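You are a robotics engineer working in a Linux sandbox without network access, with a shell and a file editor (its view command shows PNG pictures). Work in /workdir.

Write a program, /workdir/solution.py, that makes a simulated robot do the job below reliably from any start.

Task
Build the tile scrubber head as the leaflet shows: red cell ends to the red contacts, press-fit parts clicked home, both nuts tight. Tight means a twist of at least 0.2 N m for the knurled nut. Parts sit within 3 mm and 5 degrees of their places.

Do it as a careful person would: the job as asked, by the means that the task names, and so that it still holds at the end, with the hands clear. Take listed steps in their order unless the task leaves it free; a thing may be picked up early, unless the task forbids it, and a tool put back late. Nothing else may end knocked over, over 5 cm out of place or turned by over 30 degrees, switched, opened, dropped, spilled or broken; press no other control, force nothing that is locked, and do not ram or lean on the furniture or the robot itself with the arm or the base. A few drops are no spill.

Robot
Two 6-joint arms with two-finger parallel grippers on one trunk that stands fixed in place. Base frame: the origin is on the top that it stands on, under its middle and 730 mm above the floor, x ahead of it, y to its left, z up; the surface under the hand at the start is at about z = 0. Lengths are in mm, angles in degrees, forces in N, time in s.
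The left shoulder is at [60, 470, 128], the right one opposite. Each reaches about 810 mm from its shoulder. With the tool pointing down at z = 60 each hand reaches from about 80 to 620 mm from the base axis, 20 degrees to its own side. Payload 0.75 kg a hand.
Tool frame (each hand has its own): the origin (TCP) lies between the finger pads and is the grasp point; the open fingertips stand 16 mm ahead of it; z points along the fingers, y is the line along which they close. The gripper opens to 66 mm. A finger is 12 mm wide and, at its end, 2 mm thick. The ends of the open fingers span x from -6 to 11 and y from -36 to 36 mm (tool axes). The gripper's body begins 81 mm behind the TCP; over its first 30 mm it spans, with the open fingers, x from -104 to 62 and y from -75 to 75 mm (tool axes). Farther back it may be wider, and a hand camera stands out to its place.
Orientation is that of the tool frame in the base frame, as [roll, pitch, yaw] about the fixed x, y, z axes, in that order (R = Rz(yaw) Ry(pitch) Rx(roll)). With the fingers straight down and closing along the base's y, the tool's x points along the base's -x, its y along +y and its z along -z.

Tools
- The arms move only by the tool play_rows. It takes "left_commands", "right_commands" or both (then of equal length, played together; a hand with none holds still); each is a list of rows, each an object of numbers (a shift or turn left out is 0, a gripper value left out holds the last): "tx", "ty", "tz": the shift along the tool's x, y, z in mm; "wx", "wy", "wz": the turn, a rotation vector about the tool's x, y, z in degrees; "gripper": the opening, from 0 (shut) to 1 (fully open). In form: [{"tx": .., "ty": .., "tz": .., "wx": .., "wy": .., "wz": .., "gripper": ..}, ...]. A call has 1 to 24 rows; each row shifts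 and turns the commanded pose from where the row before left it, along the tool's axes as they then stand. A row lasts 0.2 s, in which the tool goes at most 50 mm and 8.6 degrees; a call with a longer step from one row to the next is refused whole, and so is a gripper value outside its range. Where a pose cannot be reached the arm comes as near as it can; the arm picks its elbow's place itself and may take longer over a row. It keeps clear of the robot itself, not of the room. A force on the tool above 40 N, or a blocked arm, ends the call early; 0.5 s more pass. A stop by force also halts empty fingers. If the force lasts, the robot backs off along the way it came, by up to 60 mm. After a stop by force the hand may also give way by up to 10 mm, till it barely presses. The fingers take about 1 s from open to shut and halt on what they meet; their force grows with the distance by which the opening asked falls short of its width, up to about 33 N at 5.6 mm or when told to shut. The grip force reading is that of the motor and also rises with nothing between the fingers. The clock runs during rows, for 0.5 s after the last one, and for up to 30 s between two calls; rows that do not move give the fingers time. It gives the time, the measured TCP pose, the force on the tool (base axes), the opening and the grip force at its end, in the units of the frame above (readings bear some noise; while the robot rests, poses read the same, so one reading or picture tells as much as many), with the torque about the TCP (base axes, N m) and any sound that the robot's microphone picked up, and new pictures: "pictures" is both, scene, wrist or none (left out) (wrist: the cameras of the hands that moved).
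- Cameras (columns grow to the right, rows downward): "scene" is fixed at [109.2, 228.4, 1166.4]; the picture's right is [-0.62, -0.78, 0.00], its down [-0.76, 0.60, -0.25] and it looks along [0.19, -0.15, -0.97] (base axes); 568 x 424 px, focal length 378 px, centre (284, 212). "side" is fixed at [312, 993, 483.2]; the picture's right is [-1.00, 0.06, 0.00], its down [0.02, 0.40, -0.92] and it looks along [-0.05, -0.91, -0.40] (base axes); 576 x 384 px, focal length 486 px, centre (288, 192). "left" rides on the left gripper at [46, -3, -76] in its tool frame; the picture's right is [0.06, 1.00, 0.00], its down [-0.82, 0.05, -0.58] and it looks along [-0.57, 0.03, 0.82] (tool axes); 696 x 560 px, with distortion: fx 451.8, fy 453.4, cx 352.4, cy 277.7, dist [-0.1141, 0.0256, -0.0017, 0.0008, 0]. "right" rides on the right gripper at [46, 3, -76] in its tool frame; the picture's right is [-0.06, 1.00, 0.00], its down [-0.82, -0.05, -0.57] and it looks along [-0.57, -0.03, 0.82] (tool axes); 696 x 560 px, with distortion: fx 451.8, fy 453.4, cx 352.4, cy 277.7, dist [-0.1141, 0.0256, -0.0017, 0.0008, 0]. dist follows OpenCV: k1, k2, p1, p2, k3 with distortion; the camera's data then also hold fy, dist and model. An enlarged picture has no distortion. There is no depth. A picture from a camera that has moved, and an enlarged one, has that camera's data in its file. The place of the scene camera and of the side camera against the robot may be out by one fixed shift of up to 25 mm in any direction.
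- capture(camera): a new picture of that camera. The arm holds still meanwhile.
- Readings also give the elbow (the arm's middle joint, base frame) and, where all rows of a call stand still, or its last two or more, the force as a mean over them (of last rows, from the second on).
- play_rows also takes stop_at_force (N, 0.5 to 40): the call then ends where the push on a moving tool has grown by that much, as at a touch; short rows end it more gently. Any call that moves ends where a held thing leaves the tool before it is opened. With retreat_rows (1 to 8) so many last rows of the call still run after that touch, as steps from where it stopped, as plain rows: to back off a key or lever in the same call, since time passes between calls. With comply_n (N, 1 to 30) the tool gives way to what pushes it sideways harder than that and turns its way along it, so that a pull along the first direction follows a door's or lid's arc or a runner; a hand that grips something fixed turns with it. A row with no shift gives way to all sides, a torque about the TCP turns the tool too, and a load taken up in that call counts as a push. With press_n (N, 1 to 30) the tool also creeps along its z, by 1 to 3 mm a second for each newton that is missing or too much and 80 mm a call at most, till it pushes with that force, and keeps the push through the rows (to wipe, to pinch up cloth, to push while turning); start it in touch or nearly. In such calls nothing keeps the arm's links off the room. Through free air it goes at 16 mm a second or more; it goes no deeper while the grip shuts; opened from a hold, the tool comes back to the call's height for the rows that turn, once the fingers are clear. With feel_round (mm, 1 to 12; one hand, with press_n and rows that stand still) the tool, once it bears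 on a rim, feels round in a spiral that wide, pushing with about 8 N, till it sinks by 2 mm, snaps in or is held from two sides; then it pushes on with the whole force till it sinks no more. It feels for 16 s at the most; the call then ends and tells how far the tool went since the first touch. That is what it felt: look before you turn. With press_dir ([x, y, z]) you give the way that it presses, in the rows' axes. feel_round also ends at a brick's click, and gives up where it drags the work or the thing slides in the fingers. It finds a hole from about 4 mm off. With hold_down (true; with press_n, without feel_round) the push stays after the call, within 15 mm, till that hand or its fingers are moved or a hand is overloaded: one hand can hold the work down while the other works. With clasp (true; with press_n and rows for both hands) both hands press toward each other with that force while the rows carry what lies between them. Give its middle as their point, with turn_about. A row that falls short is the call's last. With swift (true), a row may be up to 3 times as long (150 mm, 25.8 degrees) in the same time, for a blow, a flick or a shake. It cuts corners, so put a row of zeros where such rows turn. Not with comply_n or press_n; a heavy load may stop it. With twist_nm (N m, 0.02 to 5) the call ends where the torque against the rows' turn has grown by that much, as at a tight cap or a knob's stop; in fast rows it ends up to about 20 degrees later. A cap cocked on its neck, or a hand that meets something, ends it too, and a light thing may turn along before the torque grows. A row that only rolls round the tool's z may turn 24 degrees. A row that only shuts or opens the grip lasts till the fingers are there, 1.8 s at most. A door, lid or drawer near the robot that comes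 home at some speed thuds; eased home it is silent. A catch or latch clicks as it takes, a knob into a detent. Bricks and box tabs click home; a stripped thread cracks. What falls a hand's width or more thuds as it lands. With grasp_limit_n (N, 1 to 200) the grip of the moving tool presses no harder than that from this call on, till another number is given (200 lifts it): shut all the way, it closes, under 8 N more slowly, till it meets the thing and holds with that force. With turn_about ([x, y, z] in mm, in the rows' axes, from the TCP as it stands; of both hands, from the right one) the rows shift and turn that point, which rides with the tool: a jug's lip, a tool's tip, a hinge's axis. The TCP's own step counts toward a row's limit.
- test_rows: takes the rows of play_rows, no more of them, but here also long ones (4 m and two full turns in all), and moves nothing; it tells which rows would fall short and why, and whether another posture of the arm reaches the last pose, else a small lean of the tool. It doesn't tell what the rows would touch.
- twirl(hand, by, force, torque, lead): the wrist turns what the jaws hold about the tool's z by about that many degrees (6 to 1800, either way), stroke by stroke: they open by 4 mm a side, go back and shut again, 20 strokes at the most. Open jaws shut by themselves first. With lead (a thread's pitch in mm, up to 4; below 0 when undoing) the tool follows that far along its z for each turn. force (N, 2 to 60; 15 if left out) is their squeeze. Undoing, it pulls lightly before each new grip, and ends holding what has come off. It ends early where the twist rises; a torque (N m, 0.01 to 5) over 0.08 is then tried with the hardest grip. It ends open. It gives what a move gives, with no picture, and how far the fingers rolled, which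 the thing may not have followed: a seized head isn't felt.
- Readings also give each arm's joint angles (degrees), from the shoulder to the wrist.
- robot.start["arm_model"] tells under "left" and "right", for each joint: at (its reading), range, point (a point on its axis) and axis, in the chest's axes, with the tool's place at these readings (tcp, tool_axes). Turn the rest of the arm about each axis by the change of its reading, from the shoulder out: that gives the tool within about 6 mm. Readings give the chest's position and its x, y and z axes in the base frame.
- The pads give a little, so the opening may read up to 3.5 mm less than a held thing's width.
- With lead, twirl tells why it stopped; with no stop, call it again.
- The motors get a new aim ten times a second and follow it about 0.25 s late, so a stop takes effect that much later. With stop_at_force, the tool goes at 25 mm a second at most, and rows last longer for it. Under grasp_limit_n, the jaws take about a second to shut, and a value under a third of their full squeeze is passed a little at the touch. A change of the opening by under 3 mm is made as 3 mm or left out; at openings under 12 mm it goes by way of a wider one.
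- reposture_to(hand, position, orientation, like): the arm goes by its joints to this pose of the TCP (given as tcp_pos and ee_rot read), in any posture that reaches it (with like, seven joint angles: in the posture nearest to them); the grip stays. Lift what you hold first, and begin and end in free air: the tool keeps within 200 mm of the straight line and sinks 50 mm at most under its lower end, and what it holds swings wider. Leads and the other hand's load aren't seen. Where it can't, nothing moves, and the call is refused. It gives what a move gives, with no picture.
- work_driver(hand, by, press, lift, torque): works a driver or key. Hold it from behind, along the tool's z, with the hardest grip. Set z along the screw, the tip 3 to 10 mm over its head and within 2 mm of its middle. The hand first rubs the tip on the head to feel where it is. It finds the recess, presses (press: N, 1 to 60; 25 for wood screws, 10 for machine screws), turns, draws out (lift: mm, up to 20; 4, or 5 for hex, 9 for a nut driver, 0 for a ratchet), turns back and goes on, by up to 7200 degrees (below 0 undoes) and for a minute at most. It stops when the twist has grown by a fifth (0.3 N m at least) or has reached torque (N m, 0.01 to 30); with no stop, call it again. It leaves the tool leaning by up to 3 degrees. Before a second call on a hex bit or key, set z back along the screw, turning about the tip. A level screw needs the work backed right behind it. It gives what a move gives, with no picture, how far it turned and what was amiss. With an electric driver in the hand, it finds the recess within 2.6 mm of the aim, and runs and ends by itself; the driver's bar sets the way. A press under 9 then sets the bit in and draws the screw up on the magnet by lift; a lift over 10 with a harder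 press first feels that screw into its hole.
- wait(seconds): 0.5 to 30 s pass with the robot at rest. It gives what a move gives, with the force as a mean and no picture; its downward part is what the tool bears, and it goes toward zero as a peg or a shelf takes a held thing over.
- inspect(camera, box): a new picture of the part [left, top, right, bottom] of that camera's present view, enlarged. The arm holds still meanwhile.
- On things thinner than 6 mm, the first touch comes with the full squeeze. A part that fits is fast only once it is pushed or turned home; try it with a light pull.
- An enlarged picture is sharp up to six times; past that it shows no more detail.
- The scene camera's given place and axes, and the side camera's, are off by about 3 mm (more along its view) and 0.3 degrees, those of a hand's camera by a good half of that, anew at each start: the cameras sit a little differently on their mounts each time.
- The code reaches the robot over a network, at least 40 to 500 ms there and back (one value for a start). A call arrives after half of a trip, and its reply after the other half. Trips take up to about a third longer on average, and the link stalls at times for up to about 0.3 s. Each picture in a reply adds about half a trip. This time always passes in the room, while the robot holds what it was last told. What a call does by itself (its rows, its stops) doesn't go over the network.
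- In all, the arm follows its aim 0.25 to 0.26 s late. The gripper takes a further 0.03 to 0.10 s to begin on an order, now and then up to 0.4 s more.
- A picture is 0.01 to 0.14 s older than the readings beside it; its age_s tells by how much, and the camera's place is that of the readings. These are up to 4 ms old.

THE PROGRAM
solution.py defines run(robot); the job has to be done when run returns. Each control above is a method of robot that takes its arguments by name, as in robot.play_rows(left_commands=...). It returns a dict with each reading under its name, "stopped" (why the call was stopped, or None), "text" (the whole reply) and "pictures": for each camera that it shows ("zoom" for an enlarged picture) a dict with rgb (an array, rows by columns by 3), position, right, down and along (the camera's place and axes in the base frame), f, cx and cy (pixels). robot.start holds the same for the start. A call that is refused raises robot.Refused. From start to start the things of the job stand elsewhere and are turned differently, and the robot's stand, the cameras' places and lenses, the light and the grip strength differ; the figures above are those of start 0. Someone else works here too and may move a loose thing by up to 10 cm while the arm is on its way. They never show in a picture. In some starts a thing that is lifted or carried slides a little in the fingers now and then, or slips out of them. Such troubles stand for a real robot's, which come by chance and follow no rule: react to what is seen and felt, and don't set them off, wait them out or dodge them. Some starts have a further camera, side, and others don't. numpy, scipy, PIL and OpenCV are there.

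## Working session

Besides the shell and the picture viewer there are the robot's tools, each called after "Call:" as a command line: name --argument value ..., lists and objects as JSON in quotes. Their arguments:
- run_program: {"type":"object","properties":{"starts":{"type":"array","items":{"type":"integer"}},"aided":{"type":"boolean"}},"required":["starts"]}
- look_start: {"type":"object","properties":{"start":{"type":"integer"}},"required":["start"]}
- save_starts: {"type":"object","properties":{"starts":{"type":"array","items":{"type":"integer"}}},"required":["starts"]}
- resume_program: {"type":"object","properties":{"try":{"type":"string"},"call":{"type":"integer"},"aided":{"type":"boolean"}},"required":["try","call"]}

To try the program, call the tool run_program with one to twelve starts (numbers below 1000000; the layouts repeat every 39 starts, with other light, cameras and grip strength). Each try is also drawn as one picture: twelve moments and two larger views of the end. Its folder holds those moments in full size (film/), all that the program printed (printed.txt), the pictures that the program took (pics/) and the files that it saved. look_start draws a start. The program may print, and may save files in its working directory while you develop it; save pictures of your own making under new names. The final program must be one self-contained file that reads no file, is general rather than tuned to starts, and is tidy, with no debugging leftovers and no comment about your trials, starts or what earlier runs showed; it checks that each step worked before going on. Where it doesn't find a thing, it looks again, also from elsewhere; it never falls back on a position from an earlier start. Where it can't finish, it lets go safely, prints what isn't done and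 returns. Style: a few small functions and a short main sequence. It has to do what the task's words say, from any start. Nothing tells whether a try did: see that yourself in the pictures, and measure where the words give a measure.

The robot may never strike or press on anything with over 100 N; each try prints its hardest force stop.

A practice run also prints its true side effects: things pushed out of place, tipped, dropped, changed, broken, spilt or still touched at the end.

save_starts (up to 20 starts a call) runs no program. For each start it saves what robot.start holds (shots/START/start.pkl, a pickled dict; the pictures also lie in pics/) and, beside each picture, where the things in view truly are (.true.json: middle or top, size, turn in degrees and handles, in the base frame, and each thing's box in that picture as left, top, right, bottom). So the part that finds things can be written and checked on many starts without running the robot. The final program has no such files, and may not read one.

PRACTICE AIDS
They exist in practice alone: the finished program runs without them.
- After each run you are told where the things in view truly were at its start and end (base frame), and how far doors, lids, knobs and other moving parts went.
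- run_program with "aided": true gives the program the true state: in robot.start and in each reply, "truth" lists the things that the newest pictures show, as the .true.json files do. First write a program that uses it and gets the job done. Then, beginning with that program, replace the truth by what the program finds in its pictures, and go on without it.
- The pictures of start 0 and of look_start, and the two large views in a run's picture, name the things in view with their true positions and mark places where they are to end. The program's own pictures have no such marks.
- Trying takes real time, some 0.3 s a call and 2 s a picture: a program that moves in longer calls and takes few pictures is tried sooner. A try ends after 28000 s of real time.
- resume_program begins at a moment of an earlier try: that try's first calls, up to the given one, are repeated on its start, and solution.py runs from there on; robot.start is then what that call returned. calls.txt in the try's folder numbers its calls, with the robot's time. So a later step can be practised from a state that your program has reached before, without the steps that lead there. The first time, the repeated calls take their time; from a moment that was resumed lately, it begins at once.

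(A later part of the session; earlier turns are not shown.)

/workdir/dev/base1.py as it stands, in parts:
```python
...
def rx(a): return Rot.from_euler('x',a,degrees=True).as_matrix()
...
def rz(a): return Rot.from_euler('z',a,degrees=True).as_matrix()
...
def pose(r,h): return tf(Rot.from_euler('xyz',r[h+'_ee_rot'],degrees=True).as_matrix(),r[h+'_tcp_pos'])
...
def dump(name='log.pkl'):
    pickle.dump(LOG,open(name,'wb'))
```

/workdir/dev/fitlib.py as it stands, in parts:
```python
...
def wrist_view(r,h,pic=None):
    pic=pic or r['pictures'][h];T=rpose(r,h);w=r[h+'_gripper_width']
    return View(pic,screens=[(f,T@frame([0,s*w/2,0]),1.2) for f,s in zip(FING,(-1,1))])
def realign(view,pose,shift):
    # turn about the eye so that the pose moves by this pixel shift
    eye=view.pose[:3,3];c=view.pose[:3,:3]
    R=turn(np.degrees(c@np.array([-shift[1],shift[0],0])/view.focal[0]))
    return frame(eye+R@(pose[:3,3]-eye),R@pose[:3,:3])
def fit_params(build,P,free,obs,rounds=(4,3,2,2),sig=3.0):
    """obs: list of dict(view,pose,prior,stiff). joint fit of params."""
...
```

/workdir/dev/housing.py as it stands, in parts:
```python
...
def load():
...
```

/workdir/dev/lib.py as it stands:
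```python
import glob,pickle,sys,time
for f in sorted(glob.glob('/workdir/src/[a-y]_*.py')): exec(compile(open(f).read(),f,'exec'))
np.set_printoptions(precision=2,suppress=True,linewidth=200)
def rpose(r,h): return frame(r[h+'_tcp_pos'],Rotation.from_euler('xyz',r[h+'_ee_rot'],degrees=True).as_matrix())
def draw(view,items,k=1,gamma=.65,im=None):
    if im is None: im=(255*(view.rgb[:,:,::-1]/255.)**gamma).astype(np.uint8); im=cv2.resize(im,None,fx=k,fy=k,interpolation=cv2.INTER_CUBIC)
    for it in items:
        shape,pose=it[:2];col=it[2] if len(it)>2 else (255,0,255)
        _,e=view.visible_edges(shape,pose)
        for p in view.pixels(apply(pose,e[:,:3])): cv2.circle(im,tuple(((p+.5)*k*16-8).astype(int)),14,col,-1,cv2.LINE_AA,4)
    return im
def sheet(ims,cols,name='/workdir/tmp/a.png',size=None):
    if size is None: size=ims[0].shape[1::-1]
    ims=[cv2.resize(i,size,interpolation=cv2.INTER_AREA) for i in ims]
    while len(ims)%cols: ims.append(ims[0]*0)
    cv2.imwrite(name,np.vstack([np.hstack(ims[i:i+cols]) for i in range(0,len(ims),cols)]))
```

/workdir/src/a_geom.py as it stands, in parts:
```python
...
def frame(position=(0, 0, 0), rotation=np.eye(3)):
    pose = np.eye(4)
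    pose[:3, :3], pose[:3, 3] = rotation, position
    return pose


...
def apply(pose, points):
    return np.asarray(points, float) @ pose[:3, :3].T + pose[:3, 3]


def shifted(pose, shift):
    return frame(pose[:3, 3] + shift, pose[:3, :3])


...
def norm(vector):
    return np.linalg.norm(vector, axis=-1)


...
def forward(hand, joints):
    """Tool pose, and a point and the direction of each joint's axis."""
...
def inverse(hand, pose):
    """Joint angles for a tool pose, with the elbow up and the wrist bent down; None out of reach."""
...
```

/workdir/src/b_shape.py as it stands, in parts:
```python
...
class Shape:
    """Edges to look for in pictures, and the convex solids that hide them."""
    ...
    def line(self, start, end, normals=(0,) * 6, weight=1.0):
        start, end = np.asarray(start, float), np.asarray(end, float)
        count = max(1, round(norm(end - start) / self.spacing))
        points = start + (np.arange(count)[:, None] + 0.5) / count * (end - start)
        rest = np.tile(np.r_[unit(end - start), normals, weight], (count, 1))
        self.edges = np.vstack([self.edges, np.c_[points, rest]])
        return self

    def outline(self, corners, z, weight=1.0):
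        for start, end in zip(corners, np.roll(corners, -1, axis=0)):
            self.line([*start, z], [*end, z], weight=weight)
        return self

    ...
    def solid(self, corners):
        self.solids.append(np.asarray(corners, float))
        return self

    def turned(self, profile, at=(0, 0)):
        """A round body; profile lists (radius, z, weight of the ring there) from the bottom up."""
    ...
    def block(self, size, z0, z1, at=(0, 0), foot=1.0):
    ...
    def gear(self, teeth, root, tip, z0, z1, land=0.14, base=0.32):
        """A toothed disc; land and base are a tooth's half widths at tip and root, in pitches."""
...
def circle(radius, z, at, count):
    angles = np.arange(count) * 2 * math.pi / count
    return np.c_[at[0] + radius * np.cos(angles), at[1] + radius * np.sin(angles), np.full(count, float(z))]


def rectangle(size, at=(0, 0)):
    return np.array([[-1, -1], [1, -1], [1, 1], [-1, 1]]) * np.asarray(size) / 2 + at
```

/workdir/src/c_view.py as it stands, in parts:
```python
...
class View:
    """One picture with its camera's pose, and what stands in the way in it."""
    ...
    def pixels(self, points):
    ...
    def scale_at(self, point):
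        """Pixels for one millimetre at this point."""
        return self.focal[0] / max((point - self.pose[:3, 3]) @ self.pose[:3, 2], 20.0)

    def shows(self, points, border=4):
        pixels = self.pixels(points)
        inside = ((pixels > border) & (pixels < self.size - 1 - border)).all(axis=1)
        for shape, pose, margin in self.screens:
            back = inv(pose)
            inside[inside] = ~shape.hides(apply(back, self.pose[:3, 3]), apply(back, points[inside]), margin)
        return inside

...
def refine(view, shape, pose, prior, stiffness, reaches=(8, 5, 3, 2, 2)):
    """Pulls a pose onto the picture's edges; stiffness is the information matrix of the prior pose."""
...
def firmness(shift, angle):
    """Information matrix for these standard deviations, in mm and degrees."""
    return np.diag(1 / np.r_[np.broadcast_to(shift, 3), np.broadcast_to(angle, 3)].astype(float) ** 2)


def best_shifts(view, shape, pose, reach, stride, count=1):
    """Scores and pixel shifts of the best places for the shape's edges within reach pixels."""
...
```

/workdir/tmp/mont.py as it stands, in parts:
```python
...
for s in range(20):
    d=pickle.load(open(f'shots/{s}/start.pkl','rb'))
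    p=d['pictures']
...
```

View /workdir/tmp/a.png

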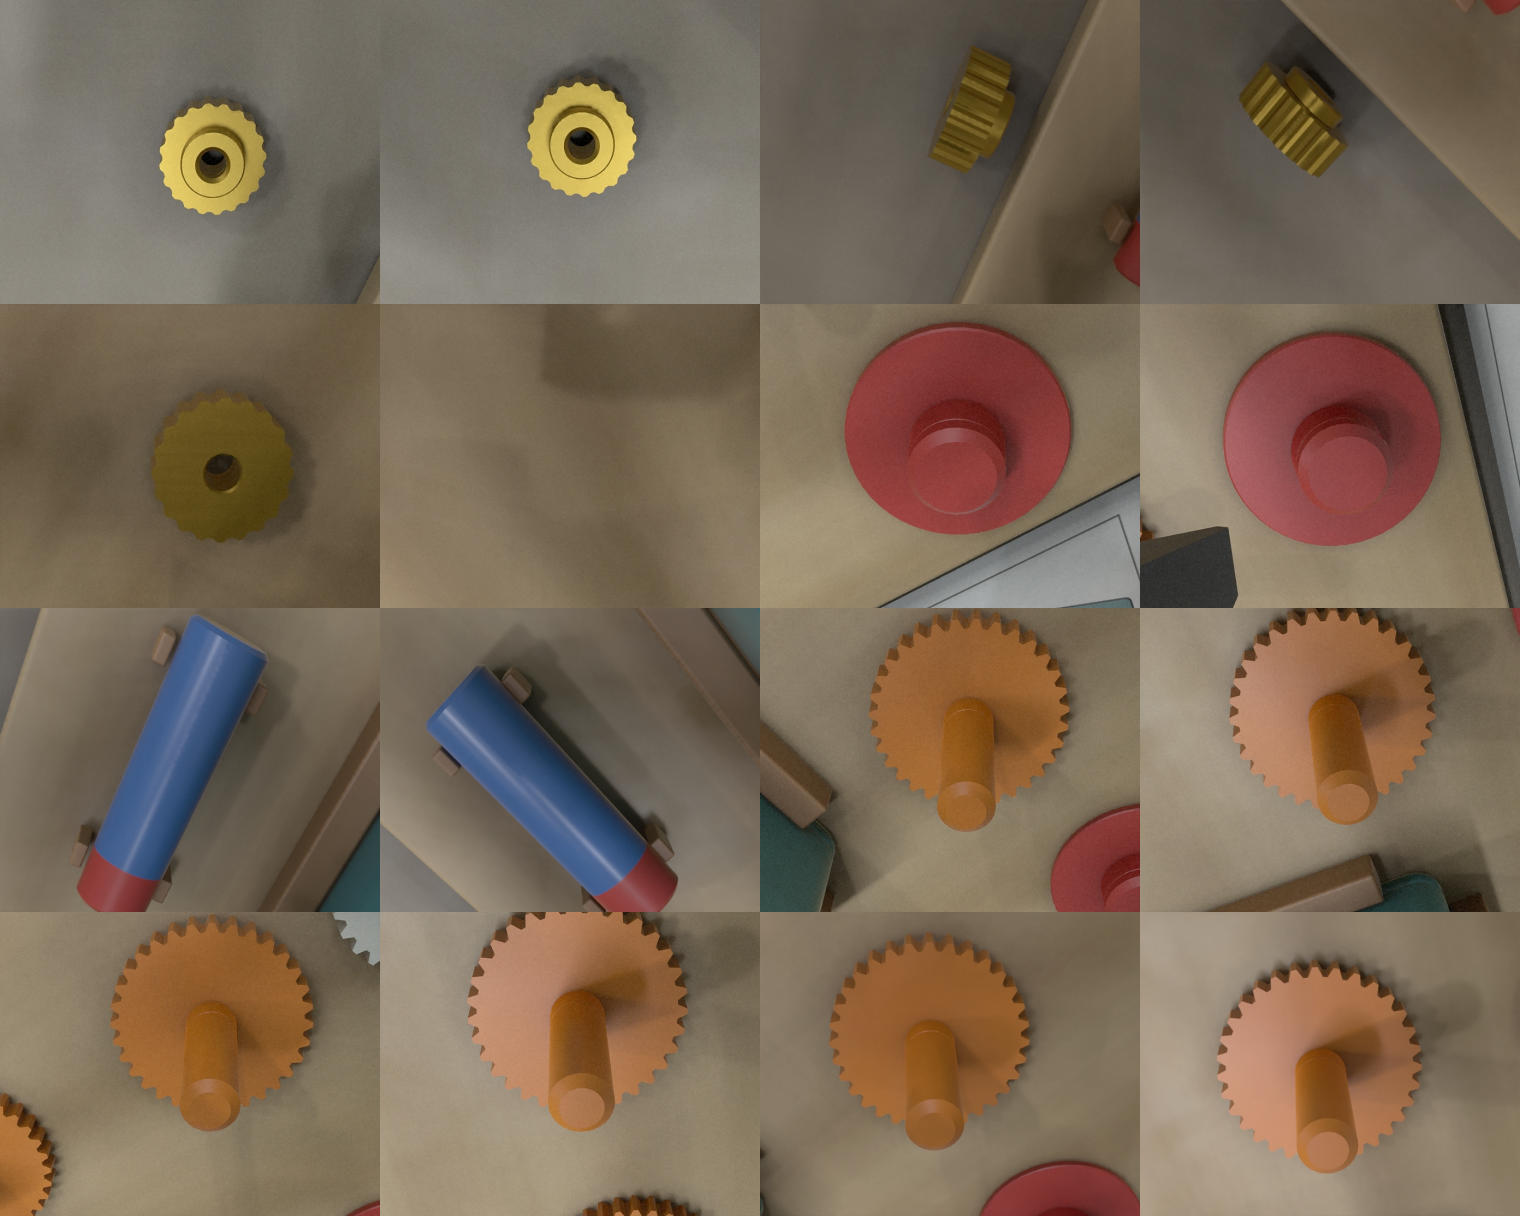

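View /workdir/tmp/b.png

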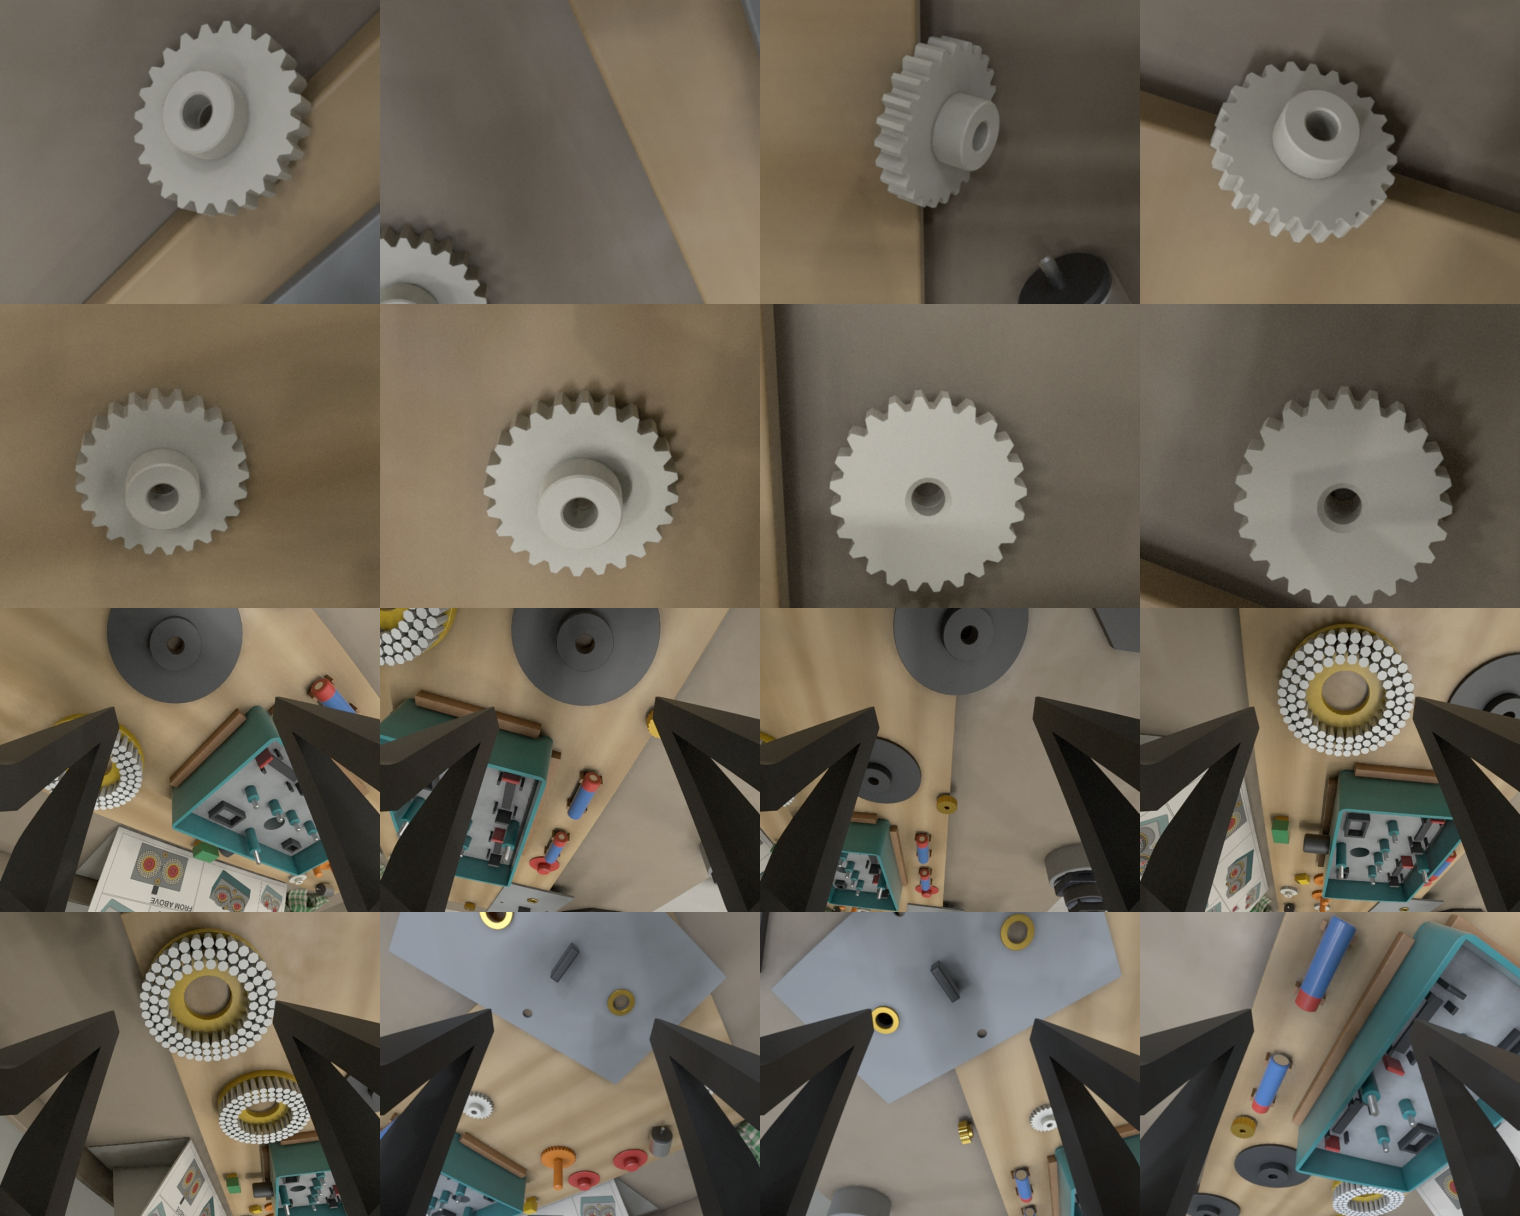

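```bash
cd /workdir; cat > tmp/a.py <<'EOF'
exec(open('/workdir/dev/fitlib.py').read())
import os
for run in ['006_start0','006_start1','006_start2','006_start4','006_start7']:
  L=pickle.load(open(f'runs/{run}/log.pkl','rb'))
  for h in SIDE:
    D=[]
    for x in L:
        if x[0]==h and not x[2]['stopped'] and 'reach' not in x[2]['text']:
            r=x[2];q=inverse(h,rpose(r,h));qc=inverse(h,x[1])
            if q is None or qc is None: continue
            T,P,A=forward(h,q);F=np.array(r[h+'_contact_force']);M=np.array(r[h+'_moment'])
            tau=np.cross(A,T[:3,3]-P)@F/1000+A@M
            D.append(np.r_[qc-q,tau])
    D=np.array(D)
    if len(D)<12: continue
    D=D[np.abs(D[:,:6]).max(1)<3]
    print(run,h,len(D),'corr',np.array([np.corrcoef(D[:,i],D[:,6+i])[0,1] for i in range(6)]),'slope',np.array([np.polyfit(D[:,i],D[:,6+i],1)[0] for i in range(6)]),'tau sd',D[:,6:].std(0),'dq sd',D[:,:6].std(0))
    if run=='006_start7' and h=='left': print(D[:24])
EOF
python3 tmp/a.py
```

```text
006_start0 right 16 corr [ 0.09  0.   -0.24 -0.23 -0.59  0.12] slope [ 0.06  0.   -1.29 -0.11 -2.4   0.01] tau sd [0.25 1.45 4.   0.16 2.3  0.03] dq sd [0.37 0.68 0.74 0.36 0.56 0.41]
006_start1 left 25 corr [-0.15 -0.13 -0.83 -0.37  0.23 -0.44] slope [-0.26 -0.31 -5.57 -0.11  1.21 -0.04] tau sd [0.27 1.77 3.92 0.14 2.34 0.05] dq sd [0.16 0.76 0.58 0.5  0.45 0.51]
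006_start2 left 25 corr [ 0.03 -0.65 -0.85 -0.12  0.26 -0.28] slope [ 0.02 -1.3  -4.55 -0.03  1.15 -0.02] tau sd [0.26 1.97 3.67 0.13 1.9  0.04] dq sd [0.29 0.99 0.69 0.63 0.43 0.49]
006_start4 left 25 corr [-0.32 -0.68 -0.61 -0.23  0.04 -0.52] slope [-0.47 -1.33 -2.92 -0.08  0.13 -0.04] tau sd [0.32 1.83 3.14 0.17 1.79 0.04] dq sd [0.22 0.94 0.66 0.47 0.49 0.5 ]
006_start7 left 25 corr [ 0.21 -0.19 -0.91 -0.12  0.4  -0.65] slope [ 0.27 -0.5  -5.15 -0.04  2.34 -0.04] tau sd [0.3  1.88 3.88 0.15 2.28 0.03] dq sd [0.23 0.73 0.69 0.48 0.39 0.51]
[[-0.21 -0.23  0.11  0.31  0.62 -0.65 -0.1  -0.16 -3.94  0.03 -2.6   0.07]
 [-0.43  0.16 -0.34  0.3   0.47 -0.68 -0.12  0.3  -2.36 -0.04 -1.86  0.01]
 [-0.06  1.22 -1.6  -0.33  0.8   0.55  0.08  2.04  5.54 -0.07  3.31 -0.04]
 [-0.04  0.84  0.33 -0.44 -0.25  0.51 -0.01 -2.5  -2.31 -0.11 -0.41 -0.05]
 [ 0.12  0.94 -0.76 -0.56  0.41 -0.09 -0.29  2.14  5.99 -0.09  3.78  0.04]
 [ 0.11  0.34 -0.68 -0.49  0.49 -0.03  0.29  2.21  4.89  0.19  2.89  0.  ]
 [ 0.15 -0.95 -0.62 -0.79  0.16  0.64 -0.61  2.81  3.47 -0.29  1.   -0.05]
 [ 0.22 -0.28  0.35 -0.81 -0.38  0.55  0.3  -2.   -3.49  0.15 -1.44 -0.01]
 [ 0.24  0.84 -1.25 -1.13  0.23  0.04  0.21  1.3   5.37  0.16  3.84  0.05]
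 [ 0.45 -0.6  -0.96 -1.18  0.45  0.66  0.32  2.83  4.13  0.04  1.72  0.01]
 [ 0.64 -0.66  0.66 -0.52  0.29  0.78  0.28 -0.4  -4.17  0.29 -2.83 -0.02]
 [ 0.26 -0.57  0.53 -0.42  0.24  0.47 -0.17 -0.04 -3.83 -0.04 -2.87  0.01]
 [ 0.46  0.76  0.25 -0.52 -0.3   0.73  0.45 -0.97 -2.23  0.25 -0.31 -0.02]
 [ 0.47 -0.5  -0.83 -0.47  0.64  0.8   0.05  1.79  1.66  0.02 -0.67 -0.01]
 [ 0.14  1.1  -1.35  0.19  0.66  0.51  0.07  2.32  5.82 -0.05  3.75 -0.03]
 [ 0.07  0.5   0.74  0.19 -0.34  0.33 -0.37 -2.73 -2.36 -0.3  -0.44 -0.04]
 [-0.01  0.41 -0.02  0.26  0.09 -0.56 -0.73 -1.82 -2.07 -0.21 -0.84  0.02]
 [-0.02  0.09 -0.64  0.27  0.5  -0.35  0.05  2.12  4.53  0.12  2.73  0.01]
 [-0.19 -1.36  0.52  0.01 -0.16  0.44  0.24 -0.32 -5.29  0.06 -3.63 -0.04]
 [-0.15 -0.27  0.61  0.   -0.54  0.28  0.57 -1.3  -3.59  0.18 -1.7  -0.03]
 [-0.03 -0.21  0.25 -0.07 -0.22 -0.28  0.25 -1.32 -3.08  0.09 -1.39  0.02]
 [ 0.11 -1.19 -0.45 -0.2   0.22  0.17  0.1   3.38  2.21 -0.03 -0.36  0.04]
 [ 0.14 -0.34 -1.03 -0.91  0.35  1.23 -0.04  2.5   3.2  -0.17  0.85 -0.05]
 [ 0.16  1.09  0.27 -0.99 -0.48  1.13  0.1  -2.14 -2.01 -0.   -0.1  -0.01]]
```

```bash
cd /workdir
python3 - <<'EOF'
import pickle
L=pickle.load(open('/workdir/runs/006_start7/log.pkl','rb'))
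print(L[14][2].keys())
print([ (t['name'],t['centre'],t['yaw'],t['tilt']) for t in L[14][2]['truth']])
print([ (t['name'],t['centre'],t['yaw'],t['tilt']) for t in L[15][2].get('truth',[])])
EOF
```

```text
dict_keys(['stopped', 'text', 'time', 'left_tcp_pos', 'left_ee_rot', 'left_contact_force', 'left_moment', 'left_gripper_width', 'left_finger_force', 'left_joint angles', 'left_elbow', 'right_tcp_pos', 'right_ee_rot', 'right_contact_force', 'right_moment', 'right_gripper_width', 'right_finger_force', 'right_joint angles', 'right_elbow', "left joints allow a turn about the tool's z of", 'chest position', 'chest axes', 'truth', 'pictures'])
[('sole plate', [253.0, 317.0, 29.0], -164.0, 0), ('idler gear', [315.0, 138.0, 25.0], 15.0, 0), ('drive gear', [455.0, 145.0, 42.0], 72.0, 0), ('driving disc', [325.0, -260.0, 25.0], -90.0, 0), ('brush ring', [475.0, -260.0, 32.0], -90.0, 0), ('idler gear', [455.0, 358.0, 25.0], -90.0, 0), ('drive gear', [543.0, 425.0, 34.0], -171.0, 34), ('driving disc', [261.0, -440.0, 25.0], -22.0, 0), ('brush ring', [530.0, -413.0, 32.0], 77.0, 0), ('motor', [499.0, 281.0, 31.0], -126.0, 90), ('pinion', [413.0, 376.0, 25.0], -13.0, 0), ('control module', [535.0, -96.0, 30.0], -173.0, 0), ('fuse', [525.0, 25.0, 30.0], -90.0, 0), ('battery cell', [272.0, 15.0, 30.0], -90.0, 5), ('knurled nut', [222.0, 137.0, 13.0], -90.0, 90), ('brush lock', [532.0, 135.0, 25.0], -90.0, 0)]
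[('sole plate', [253.0, 317.0, 29.0], -164.0, 0), ('idler gear', [315.0, 138.0, 25.0], 15.0, 0), ('drive gear', [455.0, 145.0, 42.0], 72.0, 0), ('driving disc', [325.0, -260.0, 25.0], -90.0, 0), ('brush ring', [475.0, -260.0, 32.0], -90.0, 0), ('idler gear', [455.0, 358.0, 25.0], -90.0, 0), ('drive gear', [543.0, 425.0, 34.0], -171.0, 34), ('driving disc', [261.0, -440.0, 25.0], -22.0, 0), ('brush ring', [530.0, -413.0, 32.0], 77.0, 0), ('motor', [499.0, 281.0, 31.0], -126.0, 90), ('pinion', [413.0, 376.0, 25.0], -13.0, 0), ('control module', [535.0, -96.0, 30.0], -173.0, 0), ('fuse', [525.0, 25.0, 30.0], -90.0, 0), ('battery cell', [272.0, 15.0, 30.0], -90.0, 5), ('knurled nut', [222.0, 137.0, 13.0], -90.0, 90), ('brush lock', [532.0, 135.0, 25.0], -90.0, 0)]
```

```bash
cd /workdir; cat > dev/parts.py <<'EOF'
exec(open('/workdir/dev/fitlib.py').read())
class O:
    def __init__(s,P): s.__dict__.update(P)
def plug(P):
    g=O(P);s=Shape(1.0)
    s.block((g.w,g.d),g.z,g.h).block((g.fw,g.fd),g.c,g.z-.01).outline(rectangle((g.fw-2*g.c2,g.fd-2*g.c2)),0,.5)
    return s
def motor(P):
    g=O(P);return Shape(1.0).turned([(g.r0,0,.5),(g.r,g.z0,.5),(g.r,g.z1,1),(g.r1,g.z1+.01,0),(g.r1,g.z2,.5),(g.r2,g.z3,.5),(g.s,g.z3,.5),(g.s,g.h,1)])
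def gearb(P):
    g=O(P);s=Shape(1.0).gear(int(g.n),g.root,g.tip,0,g.z,g.land,g.base).turned([(g.hub,g.z,.5),(g.hub,g.h,1)]).ring(g.bore,g.h+.01).ring(g.mouth,-.01,weight=.5)
    return s
def drive(P):
    g=O(P);return Shape(1.0).gear(int(g.n),g.root,g.tip,0,g.z,g.land,g.base).turned([(g.hub,g.z,.5),(g.hub,g.z1,.7),(g.top,g.h,.7)])
def nut(P):
    g=O(P);return Shape(1.0).gear(int(g.n),g.root,g.tip,g.z,g.h,g.land,g.base).turned([(g.hub,0,1),(g.hub,g.z,.5)]).ring(g.bore,g.h+.01).ring(g.mouth,-.01)
def lock(P):
    g=O(P);return Shape(1.5).turned([(g.r,0,1),(g.r,g.z,1),(g.k,g.z,.5),(g.k,g.z1,.5),(g.k1,g.h,.5)])
def cell(P):
    g=O(P);return Shape(1.0).turned([(g.r0,0,.5),(g.r,g.z0,.5),(g.r,g.z1,1),(g.r,g.z2,.5),(g.r0,g.h,.5)])
def disc(P):
    g=O(P);return Shape(2.5).turned([(g.r,0,1),(g.r,g.z,1),(g.k,g.z,.7),(g.k,g.h,1)]).ring(g.bore,g.h+.01)
def ring(P):
    g=O(P);s=Shape(2.5).turned([(g.r,0,1),(g.r,g.z,.5)]).ring(g.hole,g.z+.01).ring(g.inner,g.h).ring(g.outer,g.h)
    for a in range(0,360,30): s.solid([rz(a+b)@[r,0,z] for b in (0,30) for r in (g.inner+1.5,g.outer) for z in (g.z,g.h-.5)])
    return s
def plate(P):
    g=O(P);s=Shape(2.5).block((g.w,g.l),0,g.z,foot=.5).block((g.tw,g.tl),g.z,g.h,foot=.7)
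    for k in (-1,1):
        s.turned([(g.br,g.z,.5),(g.br,g.bh,1)],(0,k*g.by)).ring(g.bi,g.bh+.01,(0,k*g.by)).ring(g.hr,g.z+.01,(k*g.hx,0))
    return s
K={'fuse':(plug,dict(w=20,d=14,z=10,h=26,fw=16,fd=9.5,c=1.5,c2=1.5),'z fw fd c c2 d h'),
'control module':(plug,dict(w=34,d=22,z=10,h=26,fw=30,fd=18,c=1.5,c2=1.5),'z fw fd d'),
'motor':(motor,dict(r0=12.5,r=14,z0=1.5,z1=31,r1=13.8,z2=33,r2=13,z3=34,s=2,h=45),'r0 z0 z1 r1 z2 r2 z3 s h'),
'idler gear':(gearb,dict(n=26,root=15.3,tip=17.5,z=7,h=15,hub=7,bore=3.2,mouth=4.5,land=.14,base=.32),'root z h hub bore mouth land base'),
'pinion':(gearb,dict(n=12,root=6.5,tip=8.5,z=8,h=16,hub=5.3,bore=2.2,mouth=3,land=.14,base=.32),'root z h hub bore land base'),
'drive gear':(drive,dict(n=36,root=21.3,tip=23.5,z=7,z1=48,h=50,hub=5.2,top=3.6,land=.14,base=.32),'root z z1 h hub top land base'),
'knurled nut':(nut,dict(n=20,root=12,tip=13,z=5,h=14,hub=7,bore=3.3,mouth=4,land=.14,base=.36),'root z h hub bore mouth land base'),
'brush lock':(lock,dict(r=26,z=3,k=10.5,z1=14.5,k1=9.3,h=16),'z k z1 k1 h'),
'battery cell':(cell,dict(r0=8,r=9,z0=1,z1=53,z2=64,h=65),'r0 r z0 z1 z2'),
'driving disc':(disc,dict(r=54.5,z=4,k=19,h=16,bore=6),'z k h bore'),
'brush ring':(ring,dict(r=54.5,z=5,hole=20,inner=31,outer=52,h=29),'z hole inner outer h'),
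'sole plate':(plate,dict(w=146,l=240,z=3,tw=6,tl=26,h=23,br=10,bh=6,by=61,bi=6,hr=3.6,hx=57),'w z tw tl h br bh by bi hr hx')}
def observations(name):
    obs=[]
    for s in (0,1,2,3,4,7,9):
        L=pickle.load(open(f'/workdir/runs/006_start{s}/log.pkl','rb'))
        for i,x in enumerate(L):
            if x[0] in SIDE and x[2]['pictures']:
                r=x[2];h=x[0];pic=r['pictures'][h];zoomed=i+1<len(L) and L[i+1][0]=='zoom'+name
                if zoomed and name!='battery cell': pic=L[i+1][2]['pictures']['zoom']
                elif not (zoomed or name in ('driving disc','brush ring','sole plate')): continue
                v=wrist_view(r,h,pic)
                for t in r['truth']:
                    c=np.array(t['centre'])
                    if t['name']==name and v.shows(c[None],20)[0] and norm(c-v.pose[:3,3])<250: obs.append(dict(view=v,t=t,s=s,i=i))
    return obs
def locate(o,name,sh,P):
    v,t=o['view'],o['t'];c=np.array(t['centre']);tilt=t['tilt'];cands=[]
    if name=='battery cell': Rs=[rx(90)]
    elif name in('fuse','control module'): Rs=[rz(a)@rx(tilt) for a in range(0,360 if tilt else 180,15)]
    elif name=='sole plate': Rs=[rz(t['yaw']+90)]
    elif tilt in(0,180): Rs=[rx(tilt)@rz(a*360/P.get('n',1)/4) for a in range(4 if 'n' in P else 1)]
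    else: Rs=[rz(a)@rx(tilt)@rz(b*360/P.get('n',1)/3) for a in range(0,360,15) for b in range(3 if 'n' in P else 1)]
    k=v.scale_at(c)
    for R in Rs:
        p=frame(c-R@[0,0,P['h']/2],R)
        for s,sft in best_shifts(v,sh,p,int(16*k),max(2,int(k*.6)),2): cands.append((s,realign(v,p,sft)))
    cands.sort(key=lambda x:-x[0]);st=firmness(6,5)
    fits=[refine(v,sh,p,p,st,[max(2,k*x) for x in (1.5,1,.7,.5,.4,.3)]) for _,p in cands[:10]]
    f=max(fits,key=lambda f:f.score*f.count**.5);o.update(pose=f.pose,prior=f.pose,stiff=st,score=f.score)
if __name__=='__main__':
    ims=[]
    for name in sys.argv[1:]:
        b,P,free=K[name];obs=observations(name);sh=b(P)
        for o in obs: locate(o,name,sh,P)
        print(name,[(o['s'],o['i'],round(o['score'],2)) for o in obs])
        if 'n' in P:
            for n in range(P['n']-2,P['n']+3):
                Q={**P,'n':n};oo=[dict(o) for o in obs if o['t']['tilt'] in(0,180)][:3]
                for o in oo: locate(o,name,b(Q),Q)
                print(n,np.mean([o['score'] for o in oo]).round(2),end='; ')
            print()
        top=max(o['score'] for o in obs);obs=[o for o in obs if o['score']>.5*top]
        fit_params(b,P,free.split(),obs,(6,5,4,3,3),1.0)
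        ims+=[draw(o['view'],[(b(P),o['pose'])]) for o in obs[::max(1,len(obs)//3)][:3]]
    sheet(ims,4,size=(464,374))
EOF
time python3 dev/parts.py fuse "control module" motor "idler gear" pinion "drive gear" "knurled nut" "brush lock" "battery cell" "driving disc" "brush ring" "sole plate" 2>&1 | grep -v "^reach [654]"
```

```text
fuse [(2, 38, 0.61), (2, 40, 0.51), (4, 38, 0.58), (4, 40, 0.53), (9, 14, 0.67), (9, 16, 0.74)]
reach 3 score 0.606 max step 0.03
reach 3 score 0.607 max step 0.03
{'w': 20, 'd': 13.89, 'z': 9.96, 'h': 25.99, 'fw': 15.92, 'fd': 9.56, 'c': 1.79, 'c2': 1.88}
control module [(0, 32, 0.63), (0, 34, 0.71), (9, 20, 0.36), (9, 22, 0.55)]
reach 3 score 0.602 max step 0.04
reach 3 score 0.604 max step 0.02
{'w': 34, 'd': 22.02, 'z': 9.79, 'h': 26, 'fw': 29.74, 'fd': 17.65, 'c': 1.5, 'c2': 1.5}
motor [(1, 14, 0.5), (2, 26, 0.38), (2, 28, 0.59), (4, 32, 0.28), (4, 34, 0.27)]
reach 3 score 0.519 max step 0.12
reach 3 score 0.523 max step 0.07
{'r0': 11.88, 'r': 14, 'z0': 2.03, 'z1': 31.09, 'r1': 13.7, 'z2': 32.93, 'r2': 13.38, 'z3': 33.92, 's': 2.0, 'h': 45.14}
idler gear [(2, 14, 0.2), (2, 20, 0.25), (2, 22, 0.24), (4, 14, 0.26), (4, 16, 0.26), (4, 20, 0.12), (4, 22, 0.11), (7, 36, 0.27), (7, 38, 0.27), (7, 42, 0.26), (7, 44, 0.29)]
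24 0.41; 25 0.22; 26 0.21; 27 0.21; 28 0.2; 
reach 3 score 0.278 max step 0.06
reach 3 score 0.281 max step 0.03
{'n': 26, 'root': 15.5, 'tip': 17.5, 'z': 6.83, 'h': 14.55, 'hub': 7.06, 'bore': 3.07, 'mouth': 4.5, 'land': 0.13, 'base': 0.34}
pinion [(1, 44, 0.36), (1, 46, 0.43), (2, 44, 0.33), (2, 46, 0.37), (4, 26, 0.43), (4, 28, 0.48)]
10 0.37; 11 0.41; 12 0.37; 13 0.36; 14 0.35; 
reach 3 score 0.423 max step 0.01
reach 3 score 0.429 max step 0.01
{'n': 12, 'root': 6.54, 'tip': 8.5, 'z': 8.05, 'h': 16.14, 'hub': 5.27, 'bore': 2.17, 'mouth': 3, 'land': 0.1, 'base': 0.36}
drive gear [(1, 32, 0.28), (1, 34, 0.29), (1, 38, 0.25), (1, 40, 0.31), (7, 14, 0.23), (7, 16, 0.29), (7, 20, 0.22), (7, 22, 0.16)]
34 0.27; 35 0.28; 36 0.28; 37 0.27; 38 0.27; 
reach 3 score 0.256 max step 0.16
reach 3 score 0.257 max step 0.14
{'n': 36, 'root': 21.4, 'tip': 23.5, 'z': 7.22, 'z1': 49.47, 'h': 51.9, 'hub': 5.24, 'top': 3.55, 'land': 0.11, 'base': 0.36}
knurled nut [(1, 26, 0.63), (1, 28, 0.63), (2, 32, 0.57), (2, 34, 0.35), (4, 44, 0.51)]
18 0.51; 19 0.53; 20 0.59; 21 0.54; 22 0.48; 
reach 3 score 0.449 max step 0.12
reach 3 score 0.515 max step 0.07
{'n': 20, 'root': 12.96, 'tip': 13, 'z': 4.75, 'h': 14.47, 'hub': 7.46, 'bore': 3.33, 'mouth': 4.12, 'land': 0.18, 'base': -0.15}
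brush lock [(1, 20, 0.43), (1, 22, 0.5)]
reach 3 score 0.488 max step 0.68
reach 3 score 0.667 max step 0.06
{'r': 26, 'z': 0.01, 'k': 10.54, 'z1': 12.45, 'k1': 9.24, 'h': 14.24}
battery cell [(7, 30, 0.74), (7, 32, 0.66)]
reach 3 score 0.777 max step 0.03
reach 3 score 0.775 max step 0.02
{'r0': 7.88, 'r': 8.9, 'z0': -0.01, 'z1': 52.66, 'z2': 64.36, 'h': 65}
driving disc [(0, 14, 0.53), (0, 15, 0.55), (0, 18, 0.53), (0, 19, 0.54)]
reach 3 score 0.771 max step 0.23
reach 3 score 0.772 max step 0.10
{'r': 54.5, 'z': 0.0, 'k': 19.49, 'h': 12.05, 'bore': 6.77}
brush ring [(0, 22, 0.43), (0, 23, 0.38), (0, 26, 0.41), (0, 27, 0.41)]
reach 3 score 0.548 max step 0.38
reach 3 score 0.563 max step 0.03
{'r': 54.5, 'z': 4.04, 'hole': 20.26, 'inner': 31.82, 'outer': 53.82, 'h': 22.85}
sole plate [(7, 26, 0.24), (7, 27, 0.35)]
reach 3 score 0.528 max step 0.23
reach 3 score 0.529 max step 0.22
{'w': 146.05, 'l': 240, 'z': 4.75, 'tw': 6.15, 'tl': 25.7, 'h': 22.04, 'br': 10.15, 'bh': 4.65, 'by': 61.77, 'bi': 6.1, 'hr': 3.84, 'hx': 56.23}
real	1m1.804s
user	1m50.267s
sys	0m1.729s
```

```bash
cd /workdir; sed -i "s/dict(n=26,root=15.3/dict(n=24,root=15.3/; s/dict(n=12,root=6.5/dict(n=11,root=6.5/; s/dict(n=36,root=21.3/dict(n=32,root=21.3/; s/'root z h hub bore mouth land base'),\$/'root z hub bore mouth land base'),/; s/'root z z1 h hub top land base'/'root z z1 hub top land base'/" dev/parts.py
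sed -i "s/dict(n=20,root=12,tip=13,z=5,h=14,hub=7,bore=3.3,mouth=4,land=.14,base=.36),'root z hub bore mouth land base'/dict(n=20,root=12,tip=13,z=5,h=14,hub=7.4,bore=3.3,mouth=4,land=.14,base=.36),'root z hub bore mouth'/" dev/parts.py
time python3 dev/parts.py  "idler gear" pinion "drive gear" "knurled nut" 2>&1 | grep -v "^reach [654]"
```

```text
idler gear [(2, 14, 0.27), (2, 20, 0.29), (2, 22, 0.24), (4, 14, 0.38), (4, 16, 0.41), (4, 20, 0.43), (4, 22, 0.39), (7, 36, 0.5), (7, 38, 0.47), (7, 42, 0.4), (7, 44, 0.44)]
22 0.24; 23 0.29; 24 0.41; 25 0.22; 26 0.21; 
reach 3 score 0.539 max step 0.01
reach 3 score 0.540 max step 0.01
{'n': 24, 'root': 15.53, 'tip': 17.5, 'z': 7.4, 'h': 15, 'hub': 7.18, 'bore': 3.08, 'mouth': 4.15, 'land': 0.13, 'base': 0.39}
pinion [(1, 44, 0.38), (1, 46, 0.5), (2, 44, 0.35), (2, 46, 0.39), (4, 26, 0.43), (4, 28, 0.55)]
9 0.36; 10 0.37; 11 0.41; 12 0.37; 13 0.36; 
reach 3 score 0.458 max step 0.02
reach 3 score 0.459 max step 0.02
{'n': 11, 'root': 6.78, 'tip': 8.5, 'z': 8.01, 'h': 15.85, 'hub': 5.37, 'bore': 2.23, 'mouth': 3, 'land': 0.1, 'base': 0.35}
drive gear [(1, 32, 0.29), (1, 34, 0.29), (1, 38, 0.26), (1, 40, 0.35), (7, 14, 0.26), (7, 16, 0.32), (7, 20, 0.28), (7, 22, 0.5)]
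30 0.31; 31 0.35; 32 0.28; 33 0.28; 34 0.27; 
reach 3 score 0.404 max step 0.04
reach 3 score 0.416 max step 0.03
{'n': 32, 'root': 21.49, 'tip': 23.5, 'z': 7.11, 'z1': 47.5, 'h': 50, 'hub': 5.46, 'top': 3.67, 'land': 0.13, 'base': 0.38}
knurled nut [(1, 26, 0.68), (1, 28, 0.69), (2, 32, 0.37), (2, 34, 0.34), (4, 44, 0.51)]
18 0.48; 19 0.52; 20 0.63; 21 0.47; 22 0.46; 
reach 3 score 0.631 max step 0.07
reach 3 score 0.630 max step 0.06
{'n': 20, 'root': 12.24, 'tip': 13, 'z': 4.37, 'h': 14, 'hub': 7.4, 'bore': 3.28, 'mouth': 4.13, 'land': 0.14, 'base': 0.36}
real	0m46.702s
user	1m25.257s
sys	0m1.679s
```

View /workdir/tmp/a.png

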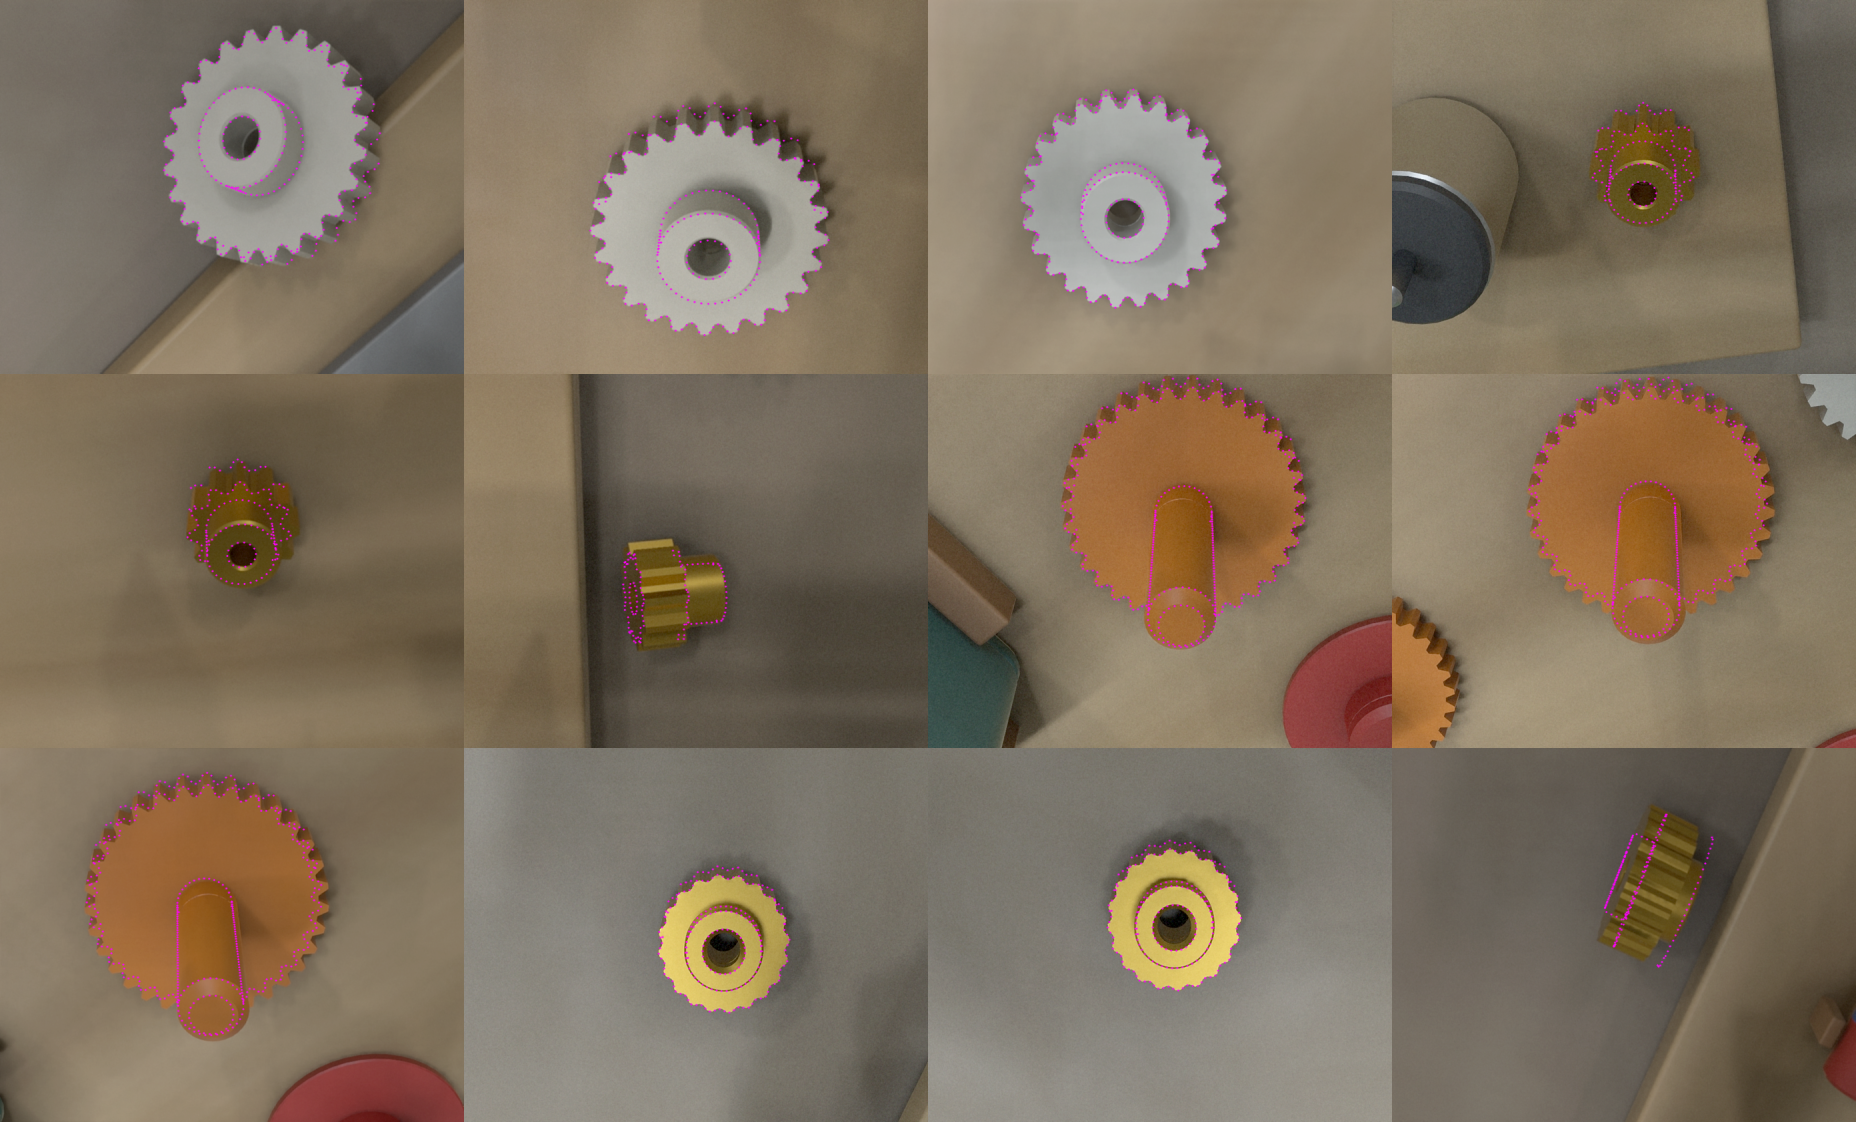

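```bash
cd /workdir; cat > tmp/a.py <<'EOF'
exec(open('/workdir/dev/parts.py').read().split("if __name__")[0])
for name,rr,z in (('drive gear',22.4,7.1),('pinion',7.6,8),('idler gear',16.5,7.4)):
    b,P,_=K[name];sh=b(P)
    for o in [o for o in observations(name) if o['t']['tilt']==0][:4]:
        locate(o,name,sh,P);v=o['view']
        px=v.pixels(apply(o['pose'],circle(rr,z,(0,0),512))).astype(np.float32)
        s=cv2.remap(v.tones,px[None],None,cv2.INTER_LINEAR)[0];F=norm(np.abs(np.fft.rfft(s-s.mean(0),axis=0)));F[:8]=0
        print(name,np.argsort(-F)[:3],np.sort(-F)[:3])
import json
from scipy.optimize import least_squares
ims=[];info={}
for s in range(20):
    S=pickle.load(open(f'shots/{s}/start.pkl','rb'));T=json.load(open(glob.glob(f'shots/{s}/pics/*scene*.true.json')[0]))['things']
    v=View(S['pictures']['scene']);C=np.array([t['centre'] for t in T]);B=np.array([t['box'] for t in T],float);m=(B[:,:2]+B[:,2:])/2-.5
    p0=v.pose.copy()
    def res(x): v.pose=shifted(p0,x);return np.r_[(v.pixels(C)-m).ravel(),x/30]
    x=least_squares(res,np.zeros(3),loss='soft_l1').x;res(x)
    c=[t['centre'] for t in T if t['name']=='battery cell'][0];hx,hy=c[0]+128,c[1]-65
    info[s]=(hx,hy,x);print(s,hx,hy,x.round(0),end=' | ')
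    X,Y=np.meshgrid(np.arange(350,-400,-3.),np.arange(750,-750,-3.),indexing='ij')
    px=v.pixels(np.stack([X+hx,Y+hy,0*X+17],-1)).astype(np.float32)
    im=cv2.remap((255*(v.rgb[:,:,::-1]/255.)**.65).astype(np.uint8),px,None,cv2.INTER_LINEAR)
    f=lambda x,y:(int((750-y)/3),int((350-x)/3))
    cv2.rectangle(im,f(165,455),f(-165,-455),(255,0,255));cv2.line(im,f(300,-600),f(-400,-600),(0,255,255));cv2.circle(im,f(0,0),2,(0,0,255),-1)
    cv2.putText(im,f'{s} {hx:.0f},{hy:.0f}',(5,245),0,.5,(0,255,0));ims.append(im)
sheet(ims,4);pickle.dump(info,open('tmp/layouts.pkl','wb'))
EOF
python3 tmp/a.py
```

```text
drive gear [31 32 30] [-45.15 -35.92 -33.76]
drive gear [31 30 32] [-64.29 -42.15 -39.58]
drive gear [31 30 32] [-26.53 -25.72 -11.29]
drive gear [ 8  9 31] [-82.9  -72.69 -65.5 ]
pinion [12 11 10] [-18.46 -16.94 -14.19]
pinion [12 11 10] [-40.77 -32.44 -32.24]
pinion [11  8 10] [-21.64 -20.73 -17.48]
pinion [12 11 13] [-27.85 -26.78 -24.31]
idler gear [24 23 72] [-87.65 -30.22 -15.81]
idler gear [24 25 72] [-127.64  -40.6   -27.08]
idler gear [24 25 72] [-115.    -27.03  -23.55]
idler gear [24 25 72] [-125.38  -51.23  -29.03]Traceback (most recent call last):
  File "/workdir/tmp/a.py", line 14, in <module>
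    v=View(S['pictures']['scene']);C=np.array([t['centre'] for t in T]);B=np.array([t['box'] for t in T],float);m=(B[:,:2]+B[:,2:])/2-.5
                                                                                    ~^^^^^^^
KeyError: 'box'
```

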